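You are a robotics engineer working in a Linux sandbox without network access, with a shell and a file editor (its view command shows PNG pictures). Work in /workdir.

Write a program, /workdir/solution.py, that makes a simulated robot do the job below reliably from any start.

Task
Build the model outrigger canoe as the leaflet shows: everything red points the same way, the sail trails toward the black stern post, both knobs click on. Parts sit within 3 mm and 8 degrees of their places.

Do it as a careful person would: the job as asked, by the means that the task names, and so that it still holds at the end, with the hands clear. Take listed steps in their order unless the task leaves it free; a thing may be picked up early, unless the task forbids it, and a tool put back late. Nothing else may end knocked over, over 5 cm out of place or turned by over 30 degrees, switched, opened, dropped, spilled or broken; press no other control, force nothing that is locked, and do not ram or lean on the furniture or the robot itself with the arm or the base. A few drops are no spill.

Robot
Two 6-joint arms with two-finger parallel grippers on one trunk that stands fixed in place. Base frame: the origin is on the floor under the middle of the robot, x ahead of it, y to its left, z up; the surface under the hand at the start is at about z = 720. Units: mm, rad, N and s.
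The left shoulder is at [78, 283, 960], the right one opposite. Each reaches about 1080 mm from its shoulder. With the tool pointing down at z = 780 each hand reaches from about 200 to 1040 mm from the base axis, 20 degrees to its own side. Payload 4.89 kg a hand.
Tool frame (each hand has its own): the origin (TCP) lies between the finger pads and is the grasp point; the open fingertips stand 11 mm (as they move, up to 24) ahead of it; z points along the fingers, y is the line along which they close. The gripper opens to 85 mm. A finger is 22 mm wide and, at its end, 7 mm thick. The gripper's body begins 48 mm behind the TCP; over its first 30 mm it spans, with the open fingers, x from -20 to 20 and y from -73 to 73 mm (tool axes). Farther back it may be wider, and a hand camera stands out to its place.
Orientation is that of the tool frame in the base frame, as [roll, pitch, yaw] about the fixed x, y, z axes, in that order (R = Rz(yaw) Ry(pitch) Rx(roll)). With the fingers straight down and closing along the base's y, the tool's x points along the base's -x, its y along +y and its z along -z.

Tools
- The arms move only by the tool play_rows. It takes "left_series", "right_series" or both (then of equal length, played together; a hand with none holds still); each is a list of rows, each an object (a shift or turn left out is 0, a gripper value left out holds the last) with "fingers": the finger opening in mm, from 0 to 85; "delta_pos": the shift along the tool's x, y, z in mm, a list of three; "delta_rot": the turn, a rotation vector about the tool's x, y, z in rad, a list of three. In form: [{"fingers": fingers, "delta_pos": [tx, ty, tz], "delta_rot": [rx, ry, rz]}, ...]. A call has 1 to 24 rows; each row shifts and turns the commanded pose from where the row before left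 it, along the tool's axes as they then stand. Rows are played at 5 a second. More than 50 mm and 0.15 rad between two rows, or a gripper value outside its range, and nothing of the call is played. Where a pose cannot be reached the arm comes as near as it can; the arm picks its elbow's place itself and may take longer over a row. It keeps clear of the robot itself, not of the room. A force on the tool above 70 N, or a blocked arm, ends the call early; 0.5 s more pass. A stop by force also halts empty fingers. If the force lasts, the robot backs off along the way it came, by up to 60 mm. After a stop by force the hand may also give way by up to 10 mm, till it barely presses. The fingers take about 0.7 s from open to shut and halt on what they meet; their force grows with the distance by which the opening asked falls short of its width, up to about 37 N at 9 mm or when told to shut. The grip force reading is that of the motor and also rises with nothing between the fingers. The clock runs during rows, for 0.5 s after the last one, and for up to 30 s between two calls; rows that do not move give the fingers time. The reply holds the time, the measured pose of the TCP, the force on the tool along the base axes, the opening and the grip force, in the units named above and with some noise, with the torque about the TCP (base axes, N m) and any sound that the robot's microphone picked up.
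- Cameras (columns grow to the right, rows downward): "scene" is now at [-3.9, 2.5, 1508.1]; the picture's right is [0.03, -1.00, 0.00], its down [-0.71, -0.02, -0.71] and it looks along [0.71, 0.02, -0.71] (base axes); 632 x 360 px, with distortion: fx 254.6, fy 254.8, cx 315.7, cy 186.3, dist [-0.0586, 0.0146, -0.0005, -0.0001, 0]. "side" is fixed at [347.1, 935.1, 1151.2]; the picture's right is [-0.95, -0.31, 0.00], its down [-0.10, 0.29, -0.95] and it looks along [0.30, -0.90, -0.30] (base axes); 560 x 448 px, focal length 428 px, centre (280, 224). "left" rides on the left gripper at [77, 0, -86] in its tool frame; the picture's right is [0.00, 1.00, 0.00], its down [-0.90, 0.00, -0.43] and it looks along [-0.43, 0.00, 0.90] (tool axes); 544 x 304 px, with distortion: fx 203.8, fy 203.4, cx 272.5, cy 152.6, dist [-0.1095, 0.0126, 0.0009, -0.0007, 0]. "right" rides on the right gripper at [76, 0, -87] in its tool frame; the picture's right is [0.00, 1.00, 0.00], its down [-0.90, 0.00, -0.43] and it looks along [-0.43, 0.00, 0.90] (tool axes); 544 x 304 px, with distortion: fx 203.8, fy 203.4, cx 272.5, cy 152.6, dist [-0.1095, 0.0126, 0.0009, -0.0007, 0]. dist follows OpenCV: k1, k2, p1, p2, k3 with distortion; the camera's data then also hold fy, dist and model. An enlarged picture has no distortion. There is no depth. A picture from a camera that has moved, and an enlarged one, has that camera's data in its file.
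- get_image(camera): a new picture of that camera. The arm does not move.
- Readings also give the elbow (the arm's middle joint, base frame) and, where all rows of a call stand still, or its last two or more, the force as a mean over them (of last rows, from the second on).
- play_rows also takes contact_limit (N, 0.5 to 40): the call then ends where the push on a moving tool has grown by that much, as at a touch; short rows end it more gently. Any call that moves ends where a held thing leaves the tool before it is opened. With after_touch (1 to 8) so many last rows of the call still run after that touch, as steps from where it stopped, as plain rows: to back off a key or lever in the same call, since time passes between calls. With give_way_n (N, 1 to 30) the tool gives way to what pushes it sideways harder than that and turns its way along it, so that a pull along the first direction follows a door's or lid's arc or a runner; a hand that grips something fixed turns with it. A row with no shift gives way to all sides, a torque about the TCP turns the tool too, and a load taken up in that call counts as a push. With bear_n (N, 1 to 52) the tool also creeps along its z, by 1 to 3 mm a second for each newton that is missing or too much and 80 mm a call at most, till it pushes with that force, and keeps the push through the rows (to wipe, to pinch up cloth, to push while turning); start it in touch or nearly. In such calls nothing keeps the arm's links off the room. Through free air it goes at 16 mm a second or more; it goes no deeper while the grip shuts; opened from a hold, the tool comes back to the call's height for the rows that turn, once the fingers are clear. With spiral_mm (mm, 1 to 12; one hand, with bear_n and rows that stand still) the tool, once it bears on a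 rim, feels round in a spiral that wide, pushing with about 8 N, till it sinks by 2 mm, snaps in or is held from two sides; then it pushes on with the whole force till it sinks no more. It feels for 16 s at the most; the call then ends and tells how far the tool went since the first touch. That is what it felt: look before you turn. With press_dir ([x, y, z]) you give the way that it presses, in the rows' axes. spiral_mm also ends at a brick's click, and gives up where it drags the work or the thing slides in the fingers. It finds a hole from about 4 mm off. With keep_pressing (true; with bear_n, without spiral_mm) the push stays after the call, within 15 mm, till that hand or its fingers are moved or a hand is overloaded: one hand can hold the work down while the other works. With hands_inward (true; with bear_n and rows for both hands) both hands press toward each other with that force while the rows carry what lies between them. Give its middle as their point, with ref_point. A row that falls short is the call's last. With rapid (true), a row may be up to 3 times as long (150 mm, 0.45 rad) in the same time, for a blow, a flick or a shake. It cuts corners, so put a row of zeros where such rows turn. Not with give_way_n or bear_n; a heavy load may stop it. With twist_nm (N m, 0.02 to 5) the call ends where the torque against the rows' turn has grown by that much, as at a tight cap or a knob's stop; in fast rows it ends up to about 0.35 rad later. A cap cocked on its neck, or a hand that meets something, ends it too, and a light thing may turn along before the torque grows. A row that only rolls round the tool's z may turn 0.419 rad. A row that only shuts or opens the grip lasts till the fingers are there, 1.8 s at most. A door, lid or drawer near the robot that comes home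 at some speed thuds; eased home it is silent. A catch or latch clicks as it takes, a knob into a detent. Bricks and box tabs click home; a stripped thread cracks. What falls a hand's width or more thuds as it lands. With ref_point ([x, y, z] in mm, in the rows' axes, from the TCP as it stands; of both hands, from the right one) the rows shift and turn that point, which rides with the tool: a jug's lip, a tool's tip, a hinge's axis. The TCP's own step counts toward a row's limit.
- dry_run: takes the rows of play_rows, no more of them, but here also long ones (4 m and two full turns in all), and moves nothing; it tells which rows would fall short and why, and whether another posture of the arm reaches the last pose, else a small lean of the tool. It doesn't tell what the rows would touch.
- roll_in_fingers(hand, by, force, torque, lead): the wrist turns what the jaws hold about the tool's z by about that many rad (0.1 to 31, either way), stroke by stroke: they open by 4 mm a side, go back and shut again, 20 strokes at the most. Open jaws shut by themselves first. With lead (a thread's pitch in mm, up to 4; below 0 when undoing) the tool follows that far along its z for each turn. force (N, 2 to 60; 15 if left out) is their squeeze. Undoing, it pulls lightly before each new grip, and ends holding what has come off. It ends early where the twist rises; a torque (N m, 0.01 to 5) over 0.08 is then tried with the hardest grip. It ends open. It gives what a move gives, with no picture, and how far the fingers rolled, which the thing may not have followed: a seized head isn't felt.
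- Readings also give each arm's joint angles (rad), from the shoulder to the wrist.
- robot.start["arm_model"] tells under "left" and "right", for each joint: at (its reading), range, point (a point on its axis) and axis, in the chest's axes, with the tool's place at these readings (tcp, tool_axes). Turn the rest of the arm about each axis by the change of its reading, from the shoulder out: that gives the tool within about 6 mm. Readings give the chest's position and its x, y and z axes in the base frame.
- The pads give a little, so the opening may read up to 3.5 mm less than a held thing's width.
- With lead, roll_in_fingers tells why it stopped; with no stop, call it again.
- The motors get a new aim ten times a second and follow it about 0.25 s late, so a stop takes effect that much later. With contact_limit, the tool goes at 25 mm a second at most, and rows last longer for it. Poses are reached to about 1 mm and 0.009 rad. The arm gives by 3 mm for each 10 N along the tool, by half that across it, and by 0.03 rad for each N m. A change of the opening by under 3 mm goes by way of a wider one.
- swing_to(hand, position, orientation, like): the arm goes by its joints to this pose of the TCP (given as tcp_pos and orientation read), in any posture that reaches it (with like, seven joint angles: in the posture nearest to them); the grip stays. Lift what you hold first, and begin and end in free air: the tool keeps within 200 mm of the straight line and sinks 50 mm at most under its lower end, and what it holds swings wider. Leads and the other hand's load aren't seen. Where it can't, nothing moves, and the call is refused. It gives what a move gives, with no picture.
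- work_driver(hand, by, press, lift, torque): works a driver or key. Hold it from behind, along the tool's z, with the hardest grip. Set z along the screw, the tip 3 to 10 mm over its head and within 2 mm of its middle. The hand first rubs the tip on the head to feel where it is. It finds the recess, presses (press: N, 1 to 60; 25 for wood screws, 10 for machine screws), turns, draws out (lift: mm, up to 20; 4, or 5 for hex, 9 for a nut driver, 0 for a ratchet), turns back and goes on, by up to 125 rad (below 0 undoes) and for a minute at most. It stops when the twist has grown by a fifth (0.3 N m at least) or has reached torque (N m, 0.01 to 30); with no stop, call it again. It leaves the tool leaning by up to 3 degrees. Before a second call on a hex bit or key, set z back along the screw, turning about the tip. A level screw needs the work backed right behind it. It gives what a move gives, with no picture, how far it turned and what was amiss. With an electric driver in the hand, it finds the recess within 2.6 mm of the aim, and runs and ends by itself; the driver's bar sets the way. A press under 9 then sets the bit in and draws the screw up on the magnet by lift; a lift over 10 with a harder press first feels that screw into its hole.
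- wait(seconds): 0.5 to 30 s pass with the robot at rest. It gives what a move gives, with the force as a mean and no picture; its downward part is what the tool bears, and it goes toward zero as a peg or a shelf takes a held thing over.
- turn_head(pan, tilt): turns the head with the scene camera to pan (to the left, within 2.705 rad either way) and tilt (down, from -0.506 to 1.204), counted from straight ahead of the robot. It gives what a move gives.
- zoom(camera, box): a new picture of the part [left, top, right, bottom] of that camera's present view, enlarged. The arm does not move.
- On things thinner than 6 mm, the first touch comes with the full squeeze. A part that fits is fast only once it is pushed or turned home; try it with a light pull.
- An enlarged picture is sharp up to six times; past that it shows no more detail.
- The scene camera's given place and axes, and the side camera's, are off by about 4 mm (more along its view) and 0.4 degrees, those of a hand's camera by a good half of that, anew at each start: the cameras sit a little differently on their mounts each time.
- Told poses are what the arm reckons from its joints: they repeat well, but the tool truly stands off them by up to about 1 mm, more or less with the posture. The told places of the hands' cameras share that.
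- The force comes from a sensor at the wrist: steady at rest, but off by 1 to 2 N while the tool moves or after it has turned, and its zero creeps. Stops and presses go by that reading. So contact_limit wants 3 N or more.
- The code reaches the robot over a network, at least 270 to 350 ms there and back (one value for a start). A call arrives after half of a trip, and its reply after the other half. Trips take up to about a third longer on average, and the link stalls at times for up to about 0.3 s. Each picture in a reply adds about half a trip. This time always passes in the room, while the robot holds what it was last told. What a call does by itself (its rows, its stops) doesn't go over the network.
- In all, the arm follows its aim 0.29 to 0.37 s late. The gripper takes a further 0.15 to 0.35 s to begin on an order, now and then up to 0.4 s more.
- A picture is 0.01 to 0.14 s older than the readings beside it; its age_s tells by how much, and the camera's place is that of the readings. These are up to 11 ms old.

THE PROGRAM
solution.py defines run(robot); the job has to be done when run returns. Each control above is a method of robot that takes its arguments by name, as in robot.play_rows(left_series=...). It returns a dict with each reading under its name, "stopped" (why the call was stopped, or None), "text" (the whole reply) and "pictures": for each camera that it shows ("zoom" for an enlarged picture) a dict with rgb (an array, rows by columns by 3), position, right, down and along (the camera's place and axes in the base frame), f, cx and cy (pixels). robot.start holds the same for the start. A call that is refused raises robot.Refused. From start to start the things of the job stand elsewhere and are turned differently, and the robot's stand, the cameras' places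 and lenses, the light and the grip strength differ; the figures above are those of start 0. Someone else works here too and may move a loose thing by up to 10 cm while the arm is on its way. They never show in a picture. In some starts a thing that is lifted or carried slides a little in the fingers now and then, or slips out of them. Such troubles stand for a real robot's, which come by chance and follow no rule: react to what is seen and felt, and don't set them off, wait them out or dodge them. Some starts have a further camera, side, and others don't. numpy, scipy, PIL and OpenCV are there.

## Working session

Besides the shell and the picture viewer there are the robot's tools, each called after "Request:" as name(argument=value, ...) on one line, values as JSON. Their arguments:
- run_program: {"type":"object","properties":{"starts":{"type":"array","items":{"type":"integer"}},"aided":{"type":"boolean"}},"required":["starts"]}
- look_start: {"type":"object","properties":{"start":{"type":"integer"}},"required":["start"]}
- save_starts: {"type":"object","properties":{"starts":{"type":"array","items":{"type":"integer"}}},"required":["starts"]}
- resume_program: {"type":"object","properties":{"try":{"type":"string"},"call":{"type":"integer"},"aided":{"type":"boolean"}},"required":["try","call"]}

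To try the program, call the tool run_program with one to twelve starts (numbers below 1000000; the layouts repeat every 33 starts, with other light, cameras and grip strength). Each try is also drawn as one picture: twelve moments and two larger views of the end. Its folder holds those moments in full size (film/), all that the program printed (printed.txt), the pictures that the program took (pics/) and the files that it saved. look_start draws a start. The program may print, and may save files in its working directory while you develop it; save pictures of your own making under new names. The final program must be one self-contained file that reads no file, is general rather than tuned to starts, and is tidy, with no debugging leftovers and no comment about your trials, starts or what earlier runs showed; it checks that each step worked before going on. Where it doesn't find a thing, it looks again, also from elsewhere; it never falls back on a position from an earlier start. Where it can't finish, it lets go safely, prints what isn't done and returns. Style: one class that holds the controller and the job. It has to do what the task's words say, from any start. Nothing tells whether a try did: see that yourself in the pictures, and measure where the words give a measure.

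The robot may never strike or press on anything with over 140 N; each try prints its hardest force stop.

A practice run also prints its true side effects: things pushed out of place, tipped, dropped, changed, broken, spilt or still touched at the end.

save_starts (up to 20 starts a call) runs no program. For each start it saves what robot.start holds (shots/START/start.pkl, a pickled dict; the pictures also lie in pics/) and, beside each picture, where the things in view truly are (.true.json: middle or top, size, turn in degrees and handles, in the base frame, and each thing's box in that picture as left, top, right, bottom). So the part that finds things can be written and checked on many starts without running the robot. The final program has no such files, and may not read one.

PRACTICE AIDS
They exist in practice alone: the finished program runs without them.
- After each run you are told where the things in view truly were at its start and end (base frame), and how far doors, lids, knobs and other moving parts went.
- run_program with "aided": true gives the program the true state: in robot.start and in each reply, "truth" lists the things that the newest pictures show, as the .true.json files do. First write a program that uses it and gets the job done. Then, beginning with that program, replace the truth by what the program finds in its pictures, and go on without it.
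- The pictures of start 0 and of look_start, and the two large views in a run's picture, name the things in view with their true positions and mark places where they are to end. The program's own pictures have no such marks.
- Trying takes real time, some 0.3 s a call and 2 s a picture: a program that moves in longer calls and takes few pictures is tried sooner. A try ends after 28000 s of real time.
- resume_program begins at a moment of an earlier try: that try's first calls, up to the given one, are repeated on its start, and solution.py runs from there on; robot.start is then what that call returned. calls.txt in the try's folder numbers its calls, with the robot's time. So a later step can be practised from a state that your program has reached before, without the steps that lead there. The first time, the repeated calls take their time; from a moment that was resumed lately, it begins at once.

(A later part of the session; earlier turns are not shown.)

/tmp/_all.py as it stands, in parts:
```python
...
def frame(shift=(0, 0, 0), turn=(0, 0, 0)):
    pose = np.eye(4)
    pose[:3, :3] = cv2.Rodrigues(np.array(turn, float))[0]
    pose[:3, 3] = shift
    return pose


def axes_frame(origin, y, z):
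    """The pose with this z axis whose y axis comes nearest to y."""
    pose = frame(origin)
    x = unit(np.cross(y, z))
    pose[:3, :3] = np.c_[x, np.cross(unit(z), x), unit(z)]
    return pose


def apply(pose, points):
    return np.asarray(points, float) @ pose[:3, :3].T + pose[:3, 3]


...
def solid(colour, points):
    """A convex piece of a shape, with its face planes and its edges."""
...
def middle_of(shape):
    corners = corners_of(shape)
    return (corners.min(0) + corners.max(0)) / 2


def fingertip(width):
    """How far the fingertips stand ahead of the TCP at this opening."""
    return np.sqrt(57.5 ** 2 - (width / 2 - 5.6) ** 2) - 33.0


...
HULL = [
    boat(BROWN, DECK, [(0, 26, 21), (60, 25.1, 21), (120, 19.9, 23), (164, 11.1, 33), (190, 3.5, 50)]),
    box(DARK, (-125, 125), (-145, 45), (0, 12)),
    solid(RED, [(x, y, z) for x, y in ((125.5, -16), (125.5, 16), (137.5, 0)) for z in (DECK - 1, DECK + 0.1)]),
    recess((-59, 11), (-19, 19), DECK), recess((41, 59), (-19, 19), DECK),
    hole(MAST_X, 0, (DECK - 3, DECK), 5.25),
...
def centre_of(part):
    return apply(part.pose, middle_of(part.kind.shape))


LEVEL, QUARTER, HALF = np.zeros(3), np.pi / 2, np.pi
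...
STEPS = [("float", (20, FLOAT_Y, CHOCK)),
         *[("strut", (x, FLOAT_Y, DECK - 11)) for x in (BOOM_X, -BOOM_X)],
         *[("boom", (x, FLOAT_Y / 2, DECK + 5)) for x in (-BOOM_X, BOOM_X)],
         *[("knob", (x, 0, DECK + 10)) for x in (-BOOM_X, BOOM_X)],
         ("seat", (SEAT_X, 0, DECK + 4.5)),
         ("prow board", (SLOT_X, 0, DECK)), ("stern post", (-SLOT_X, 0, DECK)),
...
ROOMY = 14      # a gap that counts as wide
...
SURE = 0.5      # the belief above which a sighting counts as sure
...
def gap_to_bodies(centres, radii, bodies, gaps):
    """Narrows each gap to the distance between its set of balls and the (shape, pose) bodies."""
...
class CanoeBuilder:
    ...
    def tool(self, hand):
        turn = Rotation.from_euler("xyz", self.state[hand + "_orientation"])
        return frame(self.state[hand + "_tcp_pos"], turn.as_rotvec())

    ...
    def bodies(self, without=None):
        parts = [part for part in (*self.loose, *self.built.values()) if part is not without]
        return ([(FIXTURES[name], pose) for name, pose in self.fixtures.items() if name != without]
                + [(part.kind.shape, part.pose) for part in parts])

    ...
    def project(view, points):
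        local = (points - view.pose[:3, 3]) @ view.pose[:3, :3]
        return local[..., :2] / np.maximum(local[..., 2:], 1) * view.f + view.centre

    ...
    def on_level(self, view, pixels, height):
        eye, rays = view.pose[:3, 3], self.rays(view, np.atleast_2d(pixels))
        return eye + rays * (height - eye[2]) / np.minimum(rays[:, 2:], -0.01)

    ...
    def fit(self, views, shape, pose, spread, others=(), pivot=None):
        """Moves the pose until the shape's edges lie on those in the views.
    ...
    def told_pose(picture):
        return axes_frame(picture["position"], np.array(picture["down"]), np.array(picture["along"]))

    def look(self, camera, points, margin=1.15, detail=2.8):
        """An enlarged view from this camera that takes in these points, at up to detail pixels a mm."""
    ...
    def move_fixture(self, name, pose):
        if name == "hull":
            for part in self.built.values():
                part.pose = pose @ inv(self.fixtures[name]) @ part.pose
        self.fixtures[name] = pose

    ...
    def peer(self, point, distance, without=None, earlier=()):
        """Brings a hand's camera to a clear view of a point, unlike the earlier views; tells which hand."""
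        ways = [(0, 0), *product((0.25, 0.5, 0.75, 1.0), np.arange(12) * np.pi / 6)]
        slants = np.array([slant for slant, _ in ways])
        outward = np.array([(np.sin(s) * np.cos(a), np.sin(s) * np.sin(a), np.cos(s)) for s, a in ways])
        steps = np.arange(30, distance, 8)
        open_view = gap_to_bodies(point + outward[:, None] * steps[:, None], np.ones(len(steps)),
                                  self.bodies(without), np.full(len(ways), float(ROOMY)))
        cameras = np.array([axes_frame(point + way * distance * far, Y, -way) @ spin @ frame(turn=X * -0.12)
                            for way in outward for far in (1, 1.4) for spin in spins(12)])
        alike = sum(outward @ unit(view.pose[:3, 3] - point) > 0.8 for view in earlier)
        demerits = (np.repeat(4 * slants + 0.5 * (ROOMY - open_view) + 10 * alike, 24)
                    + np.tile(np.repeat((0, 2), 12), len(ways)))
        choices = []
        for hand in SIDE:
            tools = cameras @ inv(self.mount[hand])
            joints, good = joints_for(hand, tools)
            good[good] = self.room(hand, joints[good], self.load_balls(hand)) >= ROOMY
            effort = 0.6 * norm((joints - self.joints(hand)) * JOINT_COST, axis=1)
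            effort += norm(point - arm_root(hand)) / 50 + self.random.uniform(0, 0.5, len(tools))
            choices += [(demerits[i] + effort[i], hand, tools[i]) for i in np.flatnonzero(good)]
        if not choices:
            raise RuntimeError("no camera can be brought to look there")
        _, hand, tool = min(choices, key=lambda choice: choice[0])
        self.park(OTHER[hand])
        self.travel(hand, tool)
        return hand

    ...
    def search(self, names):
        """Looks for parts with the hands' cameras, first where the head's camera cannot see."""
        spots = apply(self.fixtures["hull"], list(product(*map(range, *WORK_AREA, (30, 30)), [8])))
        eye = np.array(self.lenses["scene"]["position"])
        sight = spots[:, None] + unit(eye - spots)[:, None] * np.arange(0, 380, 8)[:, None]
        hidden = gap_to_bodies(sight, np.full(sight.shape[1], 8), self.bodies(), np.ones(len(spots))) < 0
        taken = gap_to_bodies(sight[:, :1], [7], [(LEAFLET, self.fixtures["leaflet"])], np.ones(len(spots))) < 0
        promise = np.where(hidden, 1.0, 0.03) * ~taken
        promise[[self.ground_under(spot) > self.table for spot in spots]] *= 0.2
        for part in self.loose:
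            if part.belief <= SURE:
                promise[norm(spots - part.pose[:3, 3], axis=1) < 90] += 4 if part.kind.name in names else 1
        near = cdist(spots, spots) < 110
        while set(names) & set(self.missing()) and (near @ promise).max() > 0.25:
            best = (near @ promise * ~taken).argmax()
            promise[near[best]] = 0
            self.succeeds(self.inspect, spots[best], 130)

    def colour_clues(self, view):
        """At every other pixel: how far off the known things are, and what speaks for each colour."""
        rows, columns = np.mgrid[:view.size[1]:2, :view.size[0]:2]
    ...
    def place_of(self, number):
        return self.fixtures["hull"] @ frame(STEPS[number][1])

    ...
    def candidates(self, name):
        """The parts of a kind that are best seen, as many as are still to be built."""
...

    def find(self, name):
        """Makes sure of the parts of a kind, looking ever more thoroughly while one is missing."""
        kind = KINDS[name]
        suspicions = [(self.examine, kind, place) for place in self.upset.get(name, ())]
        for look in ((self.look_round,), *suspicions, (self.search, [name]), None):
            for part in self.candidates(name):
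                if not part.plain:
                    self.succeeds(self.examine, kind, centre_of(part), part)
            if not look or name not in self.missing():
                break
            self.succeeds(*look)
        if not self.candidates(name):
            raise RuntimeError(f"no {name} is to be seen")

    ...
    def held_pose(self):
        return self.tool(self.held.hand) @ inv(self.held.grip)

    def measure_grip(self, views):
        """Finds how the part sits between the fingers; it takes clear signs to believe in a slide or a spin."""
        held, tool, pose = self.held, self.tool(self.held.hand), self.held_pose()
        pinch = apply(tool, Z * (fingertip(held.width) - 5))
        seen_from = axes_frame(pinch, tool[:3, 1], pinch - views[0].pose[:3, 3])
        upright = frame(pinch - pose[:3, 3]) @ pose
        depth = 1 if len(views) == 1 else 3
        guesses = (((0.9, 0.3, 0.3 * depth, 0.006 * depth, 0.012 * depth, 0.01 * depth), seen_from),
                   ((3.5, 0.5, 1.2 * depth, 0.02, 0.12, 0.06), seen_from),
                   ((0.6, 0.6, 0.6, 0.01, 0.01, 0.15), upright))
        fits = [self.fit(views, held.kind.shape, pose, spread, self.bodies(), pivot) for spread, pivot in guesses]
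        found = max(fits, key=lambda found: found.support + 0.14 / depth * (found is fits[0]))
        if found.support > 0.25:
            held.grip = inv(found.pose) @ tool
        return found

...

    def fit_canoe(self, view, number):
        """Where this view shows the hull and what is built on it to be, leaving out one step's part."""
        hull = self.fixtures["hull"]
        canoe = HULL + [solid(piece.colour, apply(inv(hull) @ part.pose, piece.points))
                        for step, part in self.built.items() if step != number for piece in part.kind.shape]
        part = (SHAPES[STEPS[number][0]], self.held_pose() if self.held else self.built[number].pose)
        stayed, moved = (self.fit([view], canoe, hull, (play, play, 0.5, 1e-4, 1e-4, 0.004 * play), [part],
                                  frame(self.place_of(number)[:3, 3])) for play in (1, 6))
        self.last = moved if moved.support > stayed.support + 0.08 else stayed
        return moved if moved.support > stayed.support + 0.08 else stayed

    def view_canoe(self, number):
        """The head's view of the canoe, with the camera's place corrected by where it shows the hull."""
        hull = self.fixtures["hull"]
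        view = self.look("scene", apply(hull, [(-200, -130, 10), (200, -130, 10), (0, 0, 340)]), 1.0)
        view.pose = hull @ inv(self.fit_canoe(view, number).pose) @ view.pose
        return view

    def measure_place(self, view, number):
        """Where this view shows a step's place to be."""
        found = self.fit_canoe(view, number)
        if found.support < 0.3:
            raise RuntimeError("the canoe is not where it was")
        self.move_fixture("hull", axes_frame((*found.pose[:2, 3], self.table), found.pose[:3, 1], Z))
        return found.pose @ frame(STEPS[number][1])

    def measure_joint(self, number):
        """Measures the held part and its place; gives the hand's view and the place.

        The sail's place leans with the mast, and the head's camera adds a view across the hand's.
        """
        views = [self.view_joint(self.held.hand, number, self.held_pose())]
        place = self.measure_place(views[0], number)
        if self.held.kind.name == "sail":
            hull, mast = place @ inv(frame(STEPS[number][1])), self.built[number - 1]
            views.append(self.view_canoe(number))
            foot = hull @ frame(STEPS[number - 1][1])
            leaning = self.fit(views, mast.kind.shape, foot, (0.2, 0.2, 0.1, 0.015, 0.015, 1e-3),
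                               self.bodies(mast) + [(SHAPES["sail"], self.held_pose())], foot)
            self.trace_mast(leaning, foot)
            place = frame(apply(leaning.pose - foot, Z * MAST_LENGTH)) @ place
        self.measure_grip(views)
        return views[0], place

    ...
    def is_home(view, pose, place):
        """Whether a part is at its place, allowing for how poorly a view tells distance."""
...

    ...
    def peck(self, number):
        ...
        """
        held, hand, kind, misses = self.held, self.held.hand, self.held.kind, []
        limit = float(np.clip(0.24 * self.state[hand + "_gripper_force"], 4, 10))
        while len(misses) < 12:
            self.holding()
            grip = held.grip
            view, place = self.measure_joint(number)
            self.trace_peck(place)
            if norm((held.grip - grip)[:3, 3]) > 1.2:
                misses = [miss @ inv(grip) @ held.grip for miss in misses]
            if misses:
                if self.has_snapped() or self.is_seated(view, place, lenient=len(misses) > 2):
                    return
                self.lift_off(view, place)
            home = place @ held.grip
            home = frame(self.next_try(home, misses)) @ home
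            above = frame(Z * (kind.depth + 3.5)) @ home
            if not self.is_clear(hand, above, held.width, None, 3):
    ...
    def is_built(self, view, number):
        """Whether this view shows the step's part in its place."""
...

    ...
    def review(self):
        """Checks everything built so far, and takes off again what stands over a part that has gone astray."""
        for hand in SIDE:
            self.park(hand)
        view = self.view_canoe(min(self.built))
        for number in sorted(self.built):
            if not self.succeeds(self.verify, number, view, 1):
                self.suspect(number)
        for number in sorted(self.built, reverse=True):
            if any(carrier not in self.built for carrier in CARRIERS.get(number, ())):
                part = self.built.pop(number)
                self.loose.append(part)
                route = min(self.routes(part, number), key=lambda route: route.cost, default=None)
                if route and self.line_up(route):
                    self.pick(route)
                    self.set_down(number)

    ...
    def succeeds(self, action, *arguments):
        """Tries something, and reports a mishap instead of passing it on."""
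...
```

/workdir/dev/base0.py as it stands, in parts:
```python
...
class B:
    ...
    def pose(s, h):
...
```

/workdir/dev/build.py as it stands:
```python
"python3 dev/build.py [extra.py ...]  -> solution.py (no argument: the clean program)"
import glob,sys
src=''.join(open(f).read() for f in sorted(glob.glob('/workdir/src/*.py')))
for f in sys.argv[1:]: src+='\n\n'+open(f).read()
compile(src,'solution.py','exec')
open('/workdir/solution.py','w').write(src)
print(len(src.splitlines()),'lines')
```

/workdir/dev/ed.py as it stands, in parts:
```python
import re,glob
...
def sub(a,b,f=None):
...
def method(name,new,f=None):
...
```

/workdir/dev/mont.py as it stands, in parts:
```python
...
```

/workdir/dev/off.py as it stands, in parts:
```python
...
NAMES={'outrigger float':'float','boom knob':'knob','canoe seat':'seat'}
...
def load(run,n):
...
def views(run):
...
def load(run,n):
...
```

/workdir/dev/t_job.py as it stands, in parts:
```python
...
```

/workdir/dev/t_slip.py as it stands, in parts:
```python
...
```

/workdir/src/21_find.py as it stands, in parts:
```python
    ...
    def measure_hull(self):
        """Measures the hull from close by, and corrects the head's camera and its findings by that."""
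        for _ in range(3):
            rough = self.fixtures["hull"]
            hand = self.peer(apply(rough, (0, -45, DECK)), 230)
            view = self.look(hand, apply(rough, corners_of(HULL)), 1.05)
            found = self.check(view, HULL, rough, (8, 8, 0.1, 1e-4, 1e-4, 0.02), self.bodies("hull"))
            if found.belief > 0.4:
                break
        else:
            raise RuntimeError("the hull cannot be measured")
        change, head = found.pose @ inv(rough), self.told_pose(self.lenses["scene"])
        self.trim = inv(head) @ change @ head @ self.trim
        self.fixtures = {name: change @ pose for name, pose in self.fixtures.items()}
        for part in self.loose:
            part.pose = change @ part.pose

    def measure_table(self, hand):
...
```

View /tmp/m.png

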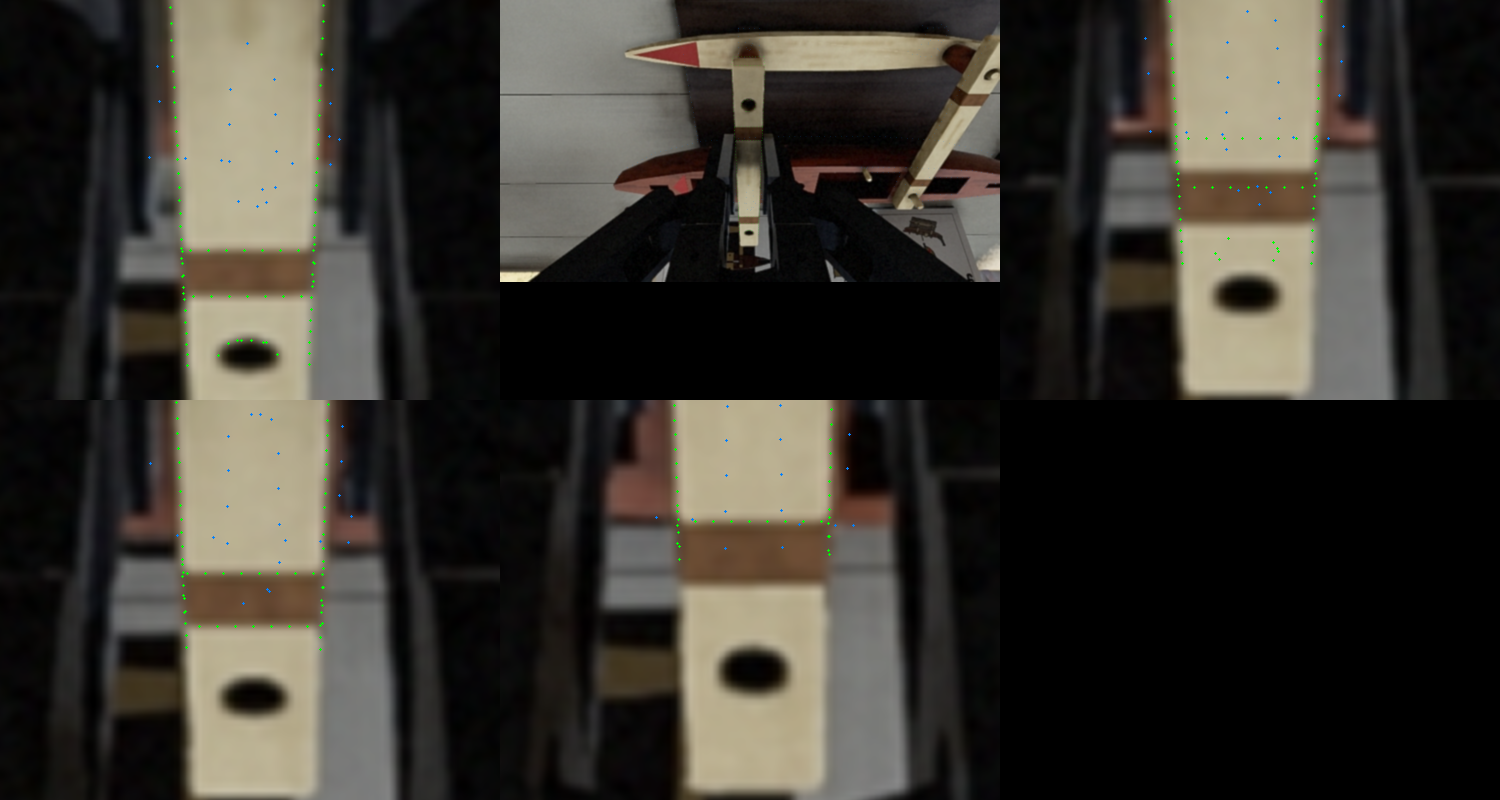

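```bash
cd /workdir && cat > /tmp/a.py <<'EOF'
exec(open('/workdir/dev/off.py').read())
import collections
out=collections.defaultdict(list)
for r in sorted(glob.glob('/workdir/runs/01[567]_*'))[int(sys.argv[1])::2]:
    run=os.path.basename(r)
    for n in views(run):
        d=pickle.load(open(f'{r}/v/{n:03d}.pkl','rb')); h=d['world']['held']
        if not h or h['kind'] not in ('boom','float','seat') or 'peck' not in d['stack']: continue
        b,v,d=load(run,n); held=b.held; tool=b.tool(held.hand); pose=b.held_pose()
        pinch=apply(tool,Z*(fingertip(held.width)-5)); piv=axes_frame(pinch,tool[:3,1],pinch-v.pose[:3,3])
        F=[b.fit([v],held.kind.shape,pose,s,b.bodies(),piv) for s in ((0.9,.3,.3,.006,.012,.01),(3.5,.5,1.2,.02,.12,.06),(0.9,.3,.3,.006,.08,.01))]
        t=min([t for t in d['truth'] if NAMES.get(t['name'],t['name'])==held.kind.name],key=lambda t:norm(pose[:3,3]-t['centre']),default=None)
        if not t: continue
        tl=lambda P:np.degrees(np.arccos(min(1,abs(P[2,2]))))
        tt=min(t['tilt'],180-t['tilt']); gain=F[2].support-F[0].support
        out[held.kind.name].append((abs(tl(F[0].pose)-tt),abs(tl(F[2].pose)-tt)))
        if gain>0.03 or abs(tl(F[0].pose)-tt)>1.8: print(run,n,held.kind.name,'true',tt,'prior %.1f'%tl(pose),' '.join('%.1f/%.2f'%(tl(f.pose),f.support) for f in F),flush=True)
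for k,v in out.items(): print(k,len(v),np.mean(v,0))
EOF
(OMP_NUM_THREADS=1 python3 /tmp/a.py 0 > /tmp/o0 & OMP_NUM_THREADS=1 python3 /tmp/a.py 1 > /tmp/o1; wait); cat /tmp/o0 /tmp/o1
```

```text
016_start13 194 seat true 2 prior 0.2 0.2/0.77 0.3/0.86 1.6/0.78
016_start13 197 seat true 2 prior 0.3 0.9/0.83 1.9/0.90 1.6/0.87
016_start33 112 boom true 5 prior 0.5 2.7/0.71 4.1/0.81 4.1/0.80
016_start33 116 boom true 8 prior 0.5 1.1/0.60 7.2/0.82 7.3/0.81
016_start33 120 boom true 8 prior 0.3 1.4/0.63 8.0/0.79 8.1/0.78
016_start33 124 boom true 8 prior 0.1 1.0/0.63 7.9/0.82 7.6/0.81
016_start33 128 boom true 5 prior 0.4 1.2/0.73 4.2/0.80 4.0/0.79
016_start33 132 boom true 8 prior 0.2 1.2/0.64 7.9/0.79 7.4/0.78
016_start33 138 boom true 17 prior 0.3 0.3/0.46 16.1/0.78 14.2/0.68
016_start33 142 boom true 19 prior 5.9 6.3/0.46 17.2/0.69 16.8/0.68
016_start40 162 seat true 1 prior 0.2 0.7/0.76 1.8/0.88 2.3/0.83
017_start45 176 seat true 0 prior 0.1 0.5/0.83 1.2/0.89 1.5/0.87
017_start47 275 boom true 3 prior 0.1 0.6/0.66 2.3/0.73 3.2/0.71
float 25 [0.65 0.91]
boom 62 [1.55 0.68]
seat 25 [0.59 0.73]
016_start17 102 boom true 5 prior 0.6 1.4/0.73 4.0/0.85 4.3/0.84
016_start17 106 boom true 5 prior 0.5 1.3/0.73 4.3/0.86 4.6/0.85
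016_start17 110 boom true 5 prior 0.5 1.1/0.68 4.1/0.82 4.6/0.80
016_start17 114 boom true 4 prior 0.1 2.1/0.78 3.7/0.84 3.7/0.84
016_start17 118 boom true 5 prior 0.5 1.5/0.81 3.0/0.87 4.3/0.87
016_start17 122 boom true 4 prior 0.2 0.7/0.75 4.0/0.83 4.1/0.83
016_start17 126 boom true 5 prior 0.6 0.9/0.75 4.2/0.85 4.3/0.85
016_start17 130 boom true 5 prior 0.4 1.2/0.76 4.3/0.85 4.2/0.85
016_start17 134 boom true 4 prior 0.3 1.3/0.79 2.2/0.82 3.8/0.84
016_start17 138 boom true 4 prior 0.3 1.8/0.82 3.9/0.86 3.7/0.86
016_start17 142 boom true 5 prior 0.3 1.7/0.76 5.1/0.82 4.0/0.80
016_start17 167 boom true 4 prior 0.4 1.3/0.64 5.2/0.72 4.7/0.71
016_start17 171 boom true 4 prior 0.5 1.4/0.64 5.8/0.72 5.0/0.70
016_start17 175 boom true 5 prior 0.5 1.4/0.63 6.3/0.74 5.5/0.73
016_start17 179 boom true 3 prior 0.4 0.8/0.69 4.9/0.74 4.4/0.73
016_start19 170 seat true 3 prior 0.2 0.3/0.42 4.1/0.77 5.0/0.63
016_start38 155 seat true 1 prior 0.2 0.3/0.43 1.4/0.78 4.2/0.51
016_start4 180 seat true 1 prior 0.1 0.5/0.85 1.5/0.88 1.2/0.88
016_start42 223 seat true 0 prior 0.2 0.8/0.64 2.1/0.83 3.2/0.73
016_start42 226 seat true 2 prior 0.1 0.6/0.87 1.6/0.91 1.5/0.90
017_start48 119 boom true 4 prior 0.4 1.1/0.64 4.1/0.77 3.8/0.77
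017_start48 123 boom true 5 prior 0.3 1.2/0.64 4.2/0.78 3.9/0.77
017_start48 127 boom true 8 prior 0.1 0.7/0.54 7.5/0.74 7.3/0.73
017_start48 131 boom true 5 prior 0.3 0.9/0.71 4.6/0.77 4.1/0.78
017_start48 135 boom true 8 prior 0.2 0.6/0.55 8.0/0.72 6.8/0.72
017_start48 140 boom true 15 prior 0.2 1.0/0.60 11.0/0.72 9.3/0.71
017_start48 146 boom true 17 prior 0.2 0.3/0.54 14.9/0.67 12.1/0.63
017_start48 286 seat true 7 prior 0.2 0.4/0.35 5.6/0.70 4.9/0.56
float 22 [0.44 0.5 ]
boom 67 [1.87 0.7 ]
seat 23 [1.01 0.84]
```

```bash
cd /workdir && cat > /tmp/e.py <<'EOF'
exec(open('/workdir/dev/ed.py').read())
sub('''        found = max(fits, key=lambda found: found.support + 0.14 / depth * (found is fits[0]))
''','''        benefit = 0.03 if held.kind.name == "boom" else 0.14 / depth
        found = max(fits, key=lambda found: found.support + benefit * (found is fits[0]))
''')
sub("if norm((held.grip - grip)[:3, 3]) > 1.2:\n                misses","if norm(apply(held.grip - grip, [LEVEL, Z * -15]), axis=1).max() > 1.2:\n                misses")
method('fit_canoe','''
    def fit_canoe(self, view, number, spread, pivot):
        """Where this view shows the hull and what is built on it to be, leaving out one step's part."""
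        hull = self.fixtures["hull"]
        canoe = HULL + [solid(piece.colour, apply(inv(hull) @ part.pose, piece.points))
                        for step, part in self.built.items() if step != number for piece in part.kind.shape]
        others = [(part.kind.shape, part.pose) for step, part in self.built.items() if step == number]
        others += [(self.held.kind.shape, self.held_pose())] if self.held else []
        return self.fit([view], canoe, hull, spread, others, pivot)
''')
method('view_canoe','''
    def view_canoe(self):
        """The head's view of the canoe, with the camera's place corrected by how it shows the hull."""
        hull = self.fixtures["hull"]
        view = self.look("scene", apply(hull, [(-200, -130, 10), (200, -130, 10), (0, 0, 340)]), 1.0)
        middle = apply(hull, middle_of(HULL))
        sight = axes_frame(middle, Y, middle - view.pose[:3, 3])
        for play in (3, 1):
            found = self.fit_canoe(view, None, (play, play, 4 * play, 1e-3, 1e-3, 0.003), sight)
            view.pose = hull @ inv(found.pose) @ view.pose
        self.last = found
        return view
''')
method('measure_place','''
    def measure_place(self, view, number):
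        """Where this view shows a step's place to be; it takes clear signs to believe that the stand has slid."""
        pivot = frame(self.place_of(number)[:3, 3])
        stayed, slid = (self.fit_canoe(view, number, (play, play, 0.5, 1e-4, 1e-4, 0.004 * play), pivot)
                        for play in (1, 6))
        found = slid if slid.support > stayed.support + 0.08 else stayed
        self.last = found
        if found.support < 0.3:
            raise RuntimeError("the canoe is not where it was")
        self.move_fixture("hull", axes_frame((*found.pose[:2, 3], self.table), found.pose[:3, 1], Z))
        return found.pose @ frame(STEPS[number][1])
''')
sub("self.view_canoe(number))","self.view_canoe())")
sub("self.view_canoe(min(self.built))","self.view_canoe()")
sub('''        steps = np.arange(30, distance, 8)
        open_view = gap_to_bodies(point + outward[:, None] * steps[:, None], np.ones(len(steps)),
                                  self.bodies(without), np.full(len(ways), float(ROOMY)))
''','''        near_gap, far_gap = (gap_to_bodies(point + outward[:, None] * steps[:, None], np.ones(len(steps)),
                                           self.bodies(without), np.full(len(ways), float(ROOMY)))
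                             for steps in (np.arange(10, 30, 4), np.arange(30, distance, 8)))
''')
sub("np.repeat(4 * slants + 0.5 * (ROOMY - open_view) + 10 * alike, 24)","np.repeat(4 * slants + 8 * (near_gap < 0) + 0.5 * (ROOMY - far_gap) + 10 * alike, 24)")
sub('''            self.succeeds(self.inspect, spots[best], 130)
''','''            self.succeeds(self.inspect, spots[best], 130)
            for name in names:
                self.resolve_doubts(name)
''')
sub('''            for part in self.candidates(name):
                if not part.plain:
                    self.succeeds(self.examine, kind, centre_of(part), part)
            if not look''','''            self.resolve_doubts(name)
            if not look''')
sub('''    def find(self, name):''','''    def resolve_doubts(self, name):
        for part in self.candidates(name):
            if not part.plain or part.belief <= SURE:
                self.succeeds(self.examine, part.kind, centre_of(part), part)

    def find(self, name):''')
EOF
python3 /tmp/e.py; cat > /tmp/a.py <<'EOF'
exec(open('/workdir/dev/off.py').read())
for r in sorted(glob.glob('/workdir/runs/017_*'))[int(sys.argv[1])::2]:
    run=os.path.basename(r)
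    for n in views(run):
        d=pickle.load(open(f'{r}/v/{n:03d}.pkl','rb'))
        if d['stack'][-2:]!=['review','view_canoe']: continue
        b,v,d=load(run,n); b.look=lambda *a:v; p0=v.pose.copy(); b.view_canoe(); out=[]
        s=b.last.support
        b.trace_verify=lambda view,k,f,place: out.append('%.1f%s'%(norm((f.pose-place)[:3,3]),'' if b.is_home(view,f.pose,place) and f.belief>.3 else '!')+('h' if f.seen<.35 else ''))
        for k in sorted(b.built): b.is_built(v,k)
        print(run,n,np.round((inv(p0)@v.pose)[:3,3],1),'s%.2f'%s,' '.join(out),flush=True)
EOF
(OMP_NUM_THREADS=1 python3 /tmp/a.py 0 > /tmp/o0 & OMP_NUM_THREADS=1 python3 /tmp/a.py 1 > /tmp/o1; wait); cat /tmp/o0 /tmp/o1
```

```text
017_start33 131 [ 1.   0.4 -9. ] s0.72 0.6 0.6h 0.6h 0.5 0.5
017_start33 296 [ 0.3  1.  -5.1] s0.65 0.6 0.7h 0.1h 0.3 0.4 0.1 0.4 0.3 0.8 1.1 1.1 0.3
017_start35 119 [-0.8 -1.4  2.7] s0.75 0.7 0.3h 0.1h 0.6 0.4
017_start35 204 [-0.1 -0.3  1.8] s0.77 0.6 0.4h 0.5h 0.5 0.5 0.5 0.3 0.3
017_start35 323 [-2.6 -0.   2.8] s0.72 0.7 0.1h 0.4h 0.6 0.3 0.4 0.1 0.3 0.8 0.6 1.4 0.2
017_start45 123 [-0.6 -1.5  5.8] s0.76 0.4 0.5h 0.2h 0.5 0.6
017_start45 297 [-2.  -1.1  5.8] s0.71 0.4 0.5h 0.4h 0.6 0.5 0.4 0.2 0.5 0.3 0.2 0.8 0.6
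017_start47 283 [-1.3  0.  -0.8] s0.71 0.6 0.6h 0.7h 0.5 0.2
017_start47 435 [-1.9 -0.4 -0.5] s0.70 0.5 0.4h 0.2h 0.6 0.2 0.4 0.4 0.5 0.7 0.6 0.5 0.2
017_start50 123 [-0.  -1.3 -3.5] s0.78 0.3 0.2h 0.3h 0.2 0.3
017_start50 289 [-1.2 -0.9 -1.7] s0.70 0.3 0.5h 0.3h 0.3 0.7 0.3 0.1 0.3 0.4 1.0 1.4 0.3
017_start52 126 [ 0.9 -0.7 -0.8] s0.73 0.3 0.3h 1.1h 0.8 0.4
017_start52 290 [-0.2  0.3 -1.6] s0.68 0.3 0.4h 1.3h 0.8 0.3 0.2 0.3 0.5 0.3 0.9 0.3 0.5
017_start34 127 [  0.6  -0.6 -10. ] s0.74 0.6 1.0h 0.5h 0.7 0.6
017_start34 294 [ 0.6 -0.6 -7.4] s0.73 0.5 0.7h 0.5h 0.6 0.1 0.1 0.2 0.7 0.4 0.6 0.5 0.5
017_start43 113 [-0.3 -0.9 -4.3] s0.75 0.2 0.7h 0.4h 0.2 0.4
017_start43 272 [ 1.2 -0.1 -3.8] s0.72 0.2 0.7h 0.7h 0.2 0.6 0.2 0.4 0.4 0.5 0.8 0.4 0.7
017_start46 112 [ -0.7  -1.  -12.1] s0.73 0.6 0.8h 1.0h 0.8 0.5
017_start46 269 [ 0.2 -0.8 -9. ] s0.65 0.7 0.8h 0.2h 0.1 0.6 0.4 0.9 0.7 1.0 0.4 0.2 0.7
017_start48 153 [  0.8   0.1 -20.1] s0.69 0.6 1.2h 1.1h 0.9 1.1
017_start48 223 [  1.8  -0.3 -20.5] s0.73 0.6 0.8h 0.9h 0.7 0.5
017_start48 407 [  0.8   0.5 -19.4] s0.70 0.7 0.9h 0.9h 0.4 0.4 0.2 0.4 0.3 1.2 0.7 0.9 0.4
017_start51 119 [  2.2   0.9 -21.8] s0.74 0.4 0.4h 1.5h 0.4 0.5
017_start51 296 [  3.4   1.2 -19.7] s0.64 0.5 0.3h 1.1h 0.3 0.5 0.4 0.8 0.6 0.6 0.8 0.6 0.7
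017_start68 119 [ 0.8 -0.3 -2.5] s0.75 0.4 0.6h 1.1h 0.5 0.3
017_start68 286 [-1.3  1.  -2.7] s0.72 0.4 0.6h 1.3h 0.6 0.2 0.2 0.3 0.2 0.2 0.9 1.3 0.3
```

```bash
cd /workdir && cat > /tmp/e.py <<'EOF'
exec(open('/workdir/dev/ed.py').read())
sub('''        change, head = found.pose @ inv(rough), self.told_pose(self.lenses["scene"])
        self.trim = inv(head) @ change @ head @ self.trim
        self.fixtures = {name: change @ pose for name, pose in self.fixtures.items()}
        for part in self.loose:
            part.pose = change @ part.pose
''','''        head = self.told_pose(self.lenses["scene"])
        before, self.fixtures["hull"] = head @ self.trim, found.pose
        self.trim = inv(head) @ found.pose @ inv(rough) @ before
        view = self.view_canoe()
        self.trim = inv(head) @ view.pose
        for _, pose in self.bodies("hull"):
            pixel = self.project(view, apply(view.pose @ inv(before), pose[:3, 3]))
            pose[:3, 3] = self.on_level(view, pixel, pose[2, 3])[0]
''')
EOF
python3 /tmp/e.py; python3 dev/build.py dev/dbg.py dev/t_job.py dev/t_slip.py
```

```text
2119 lines
```

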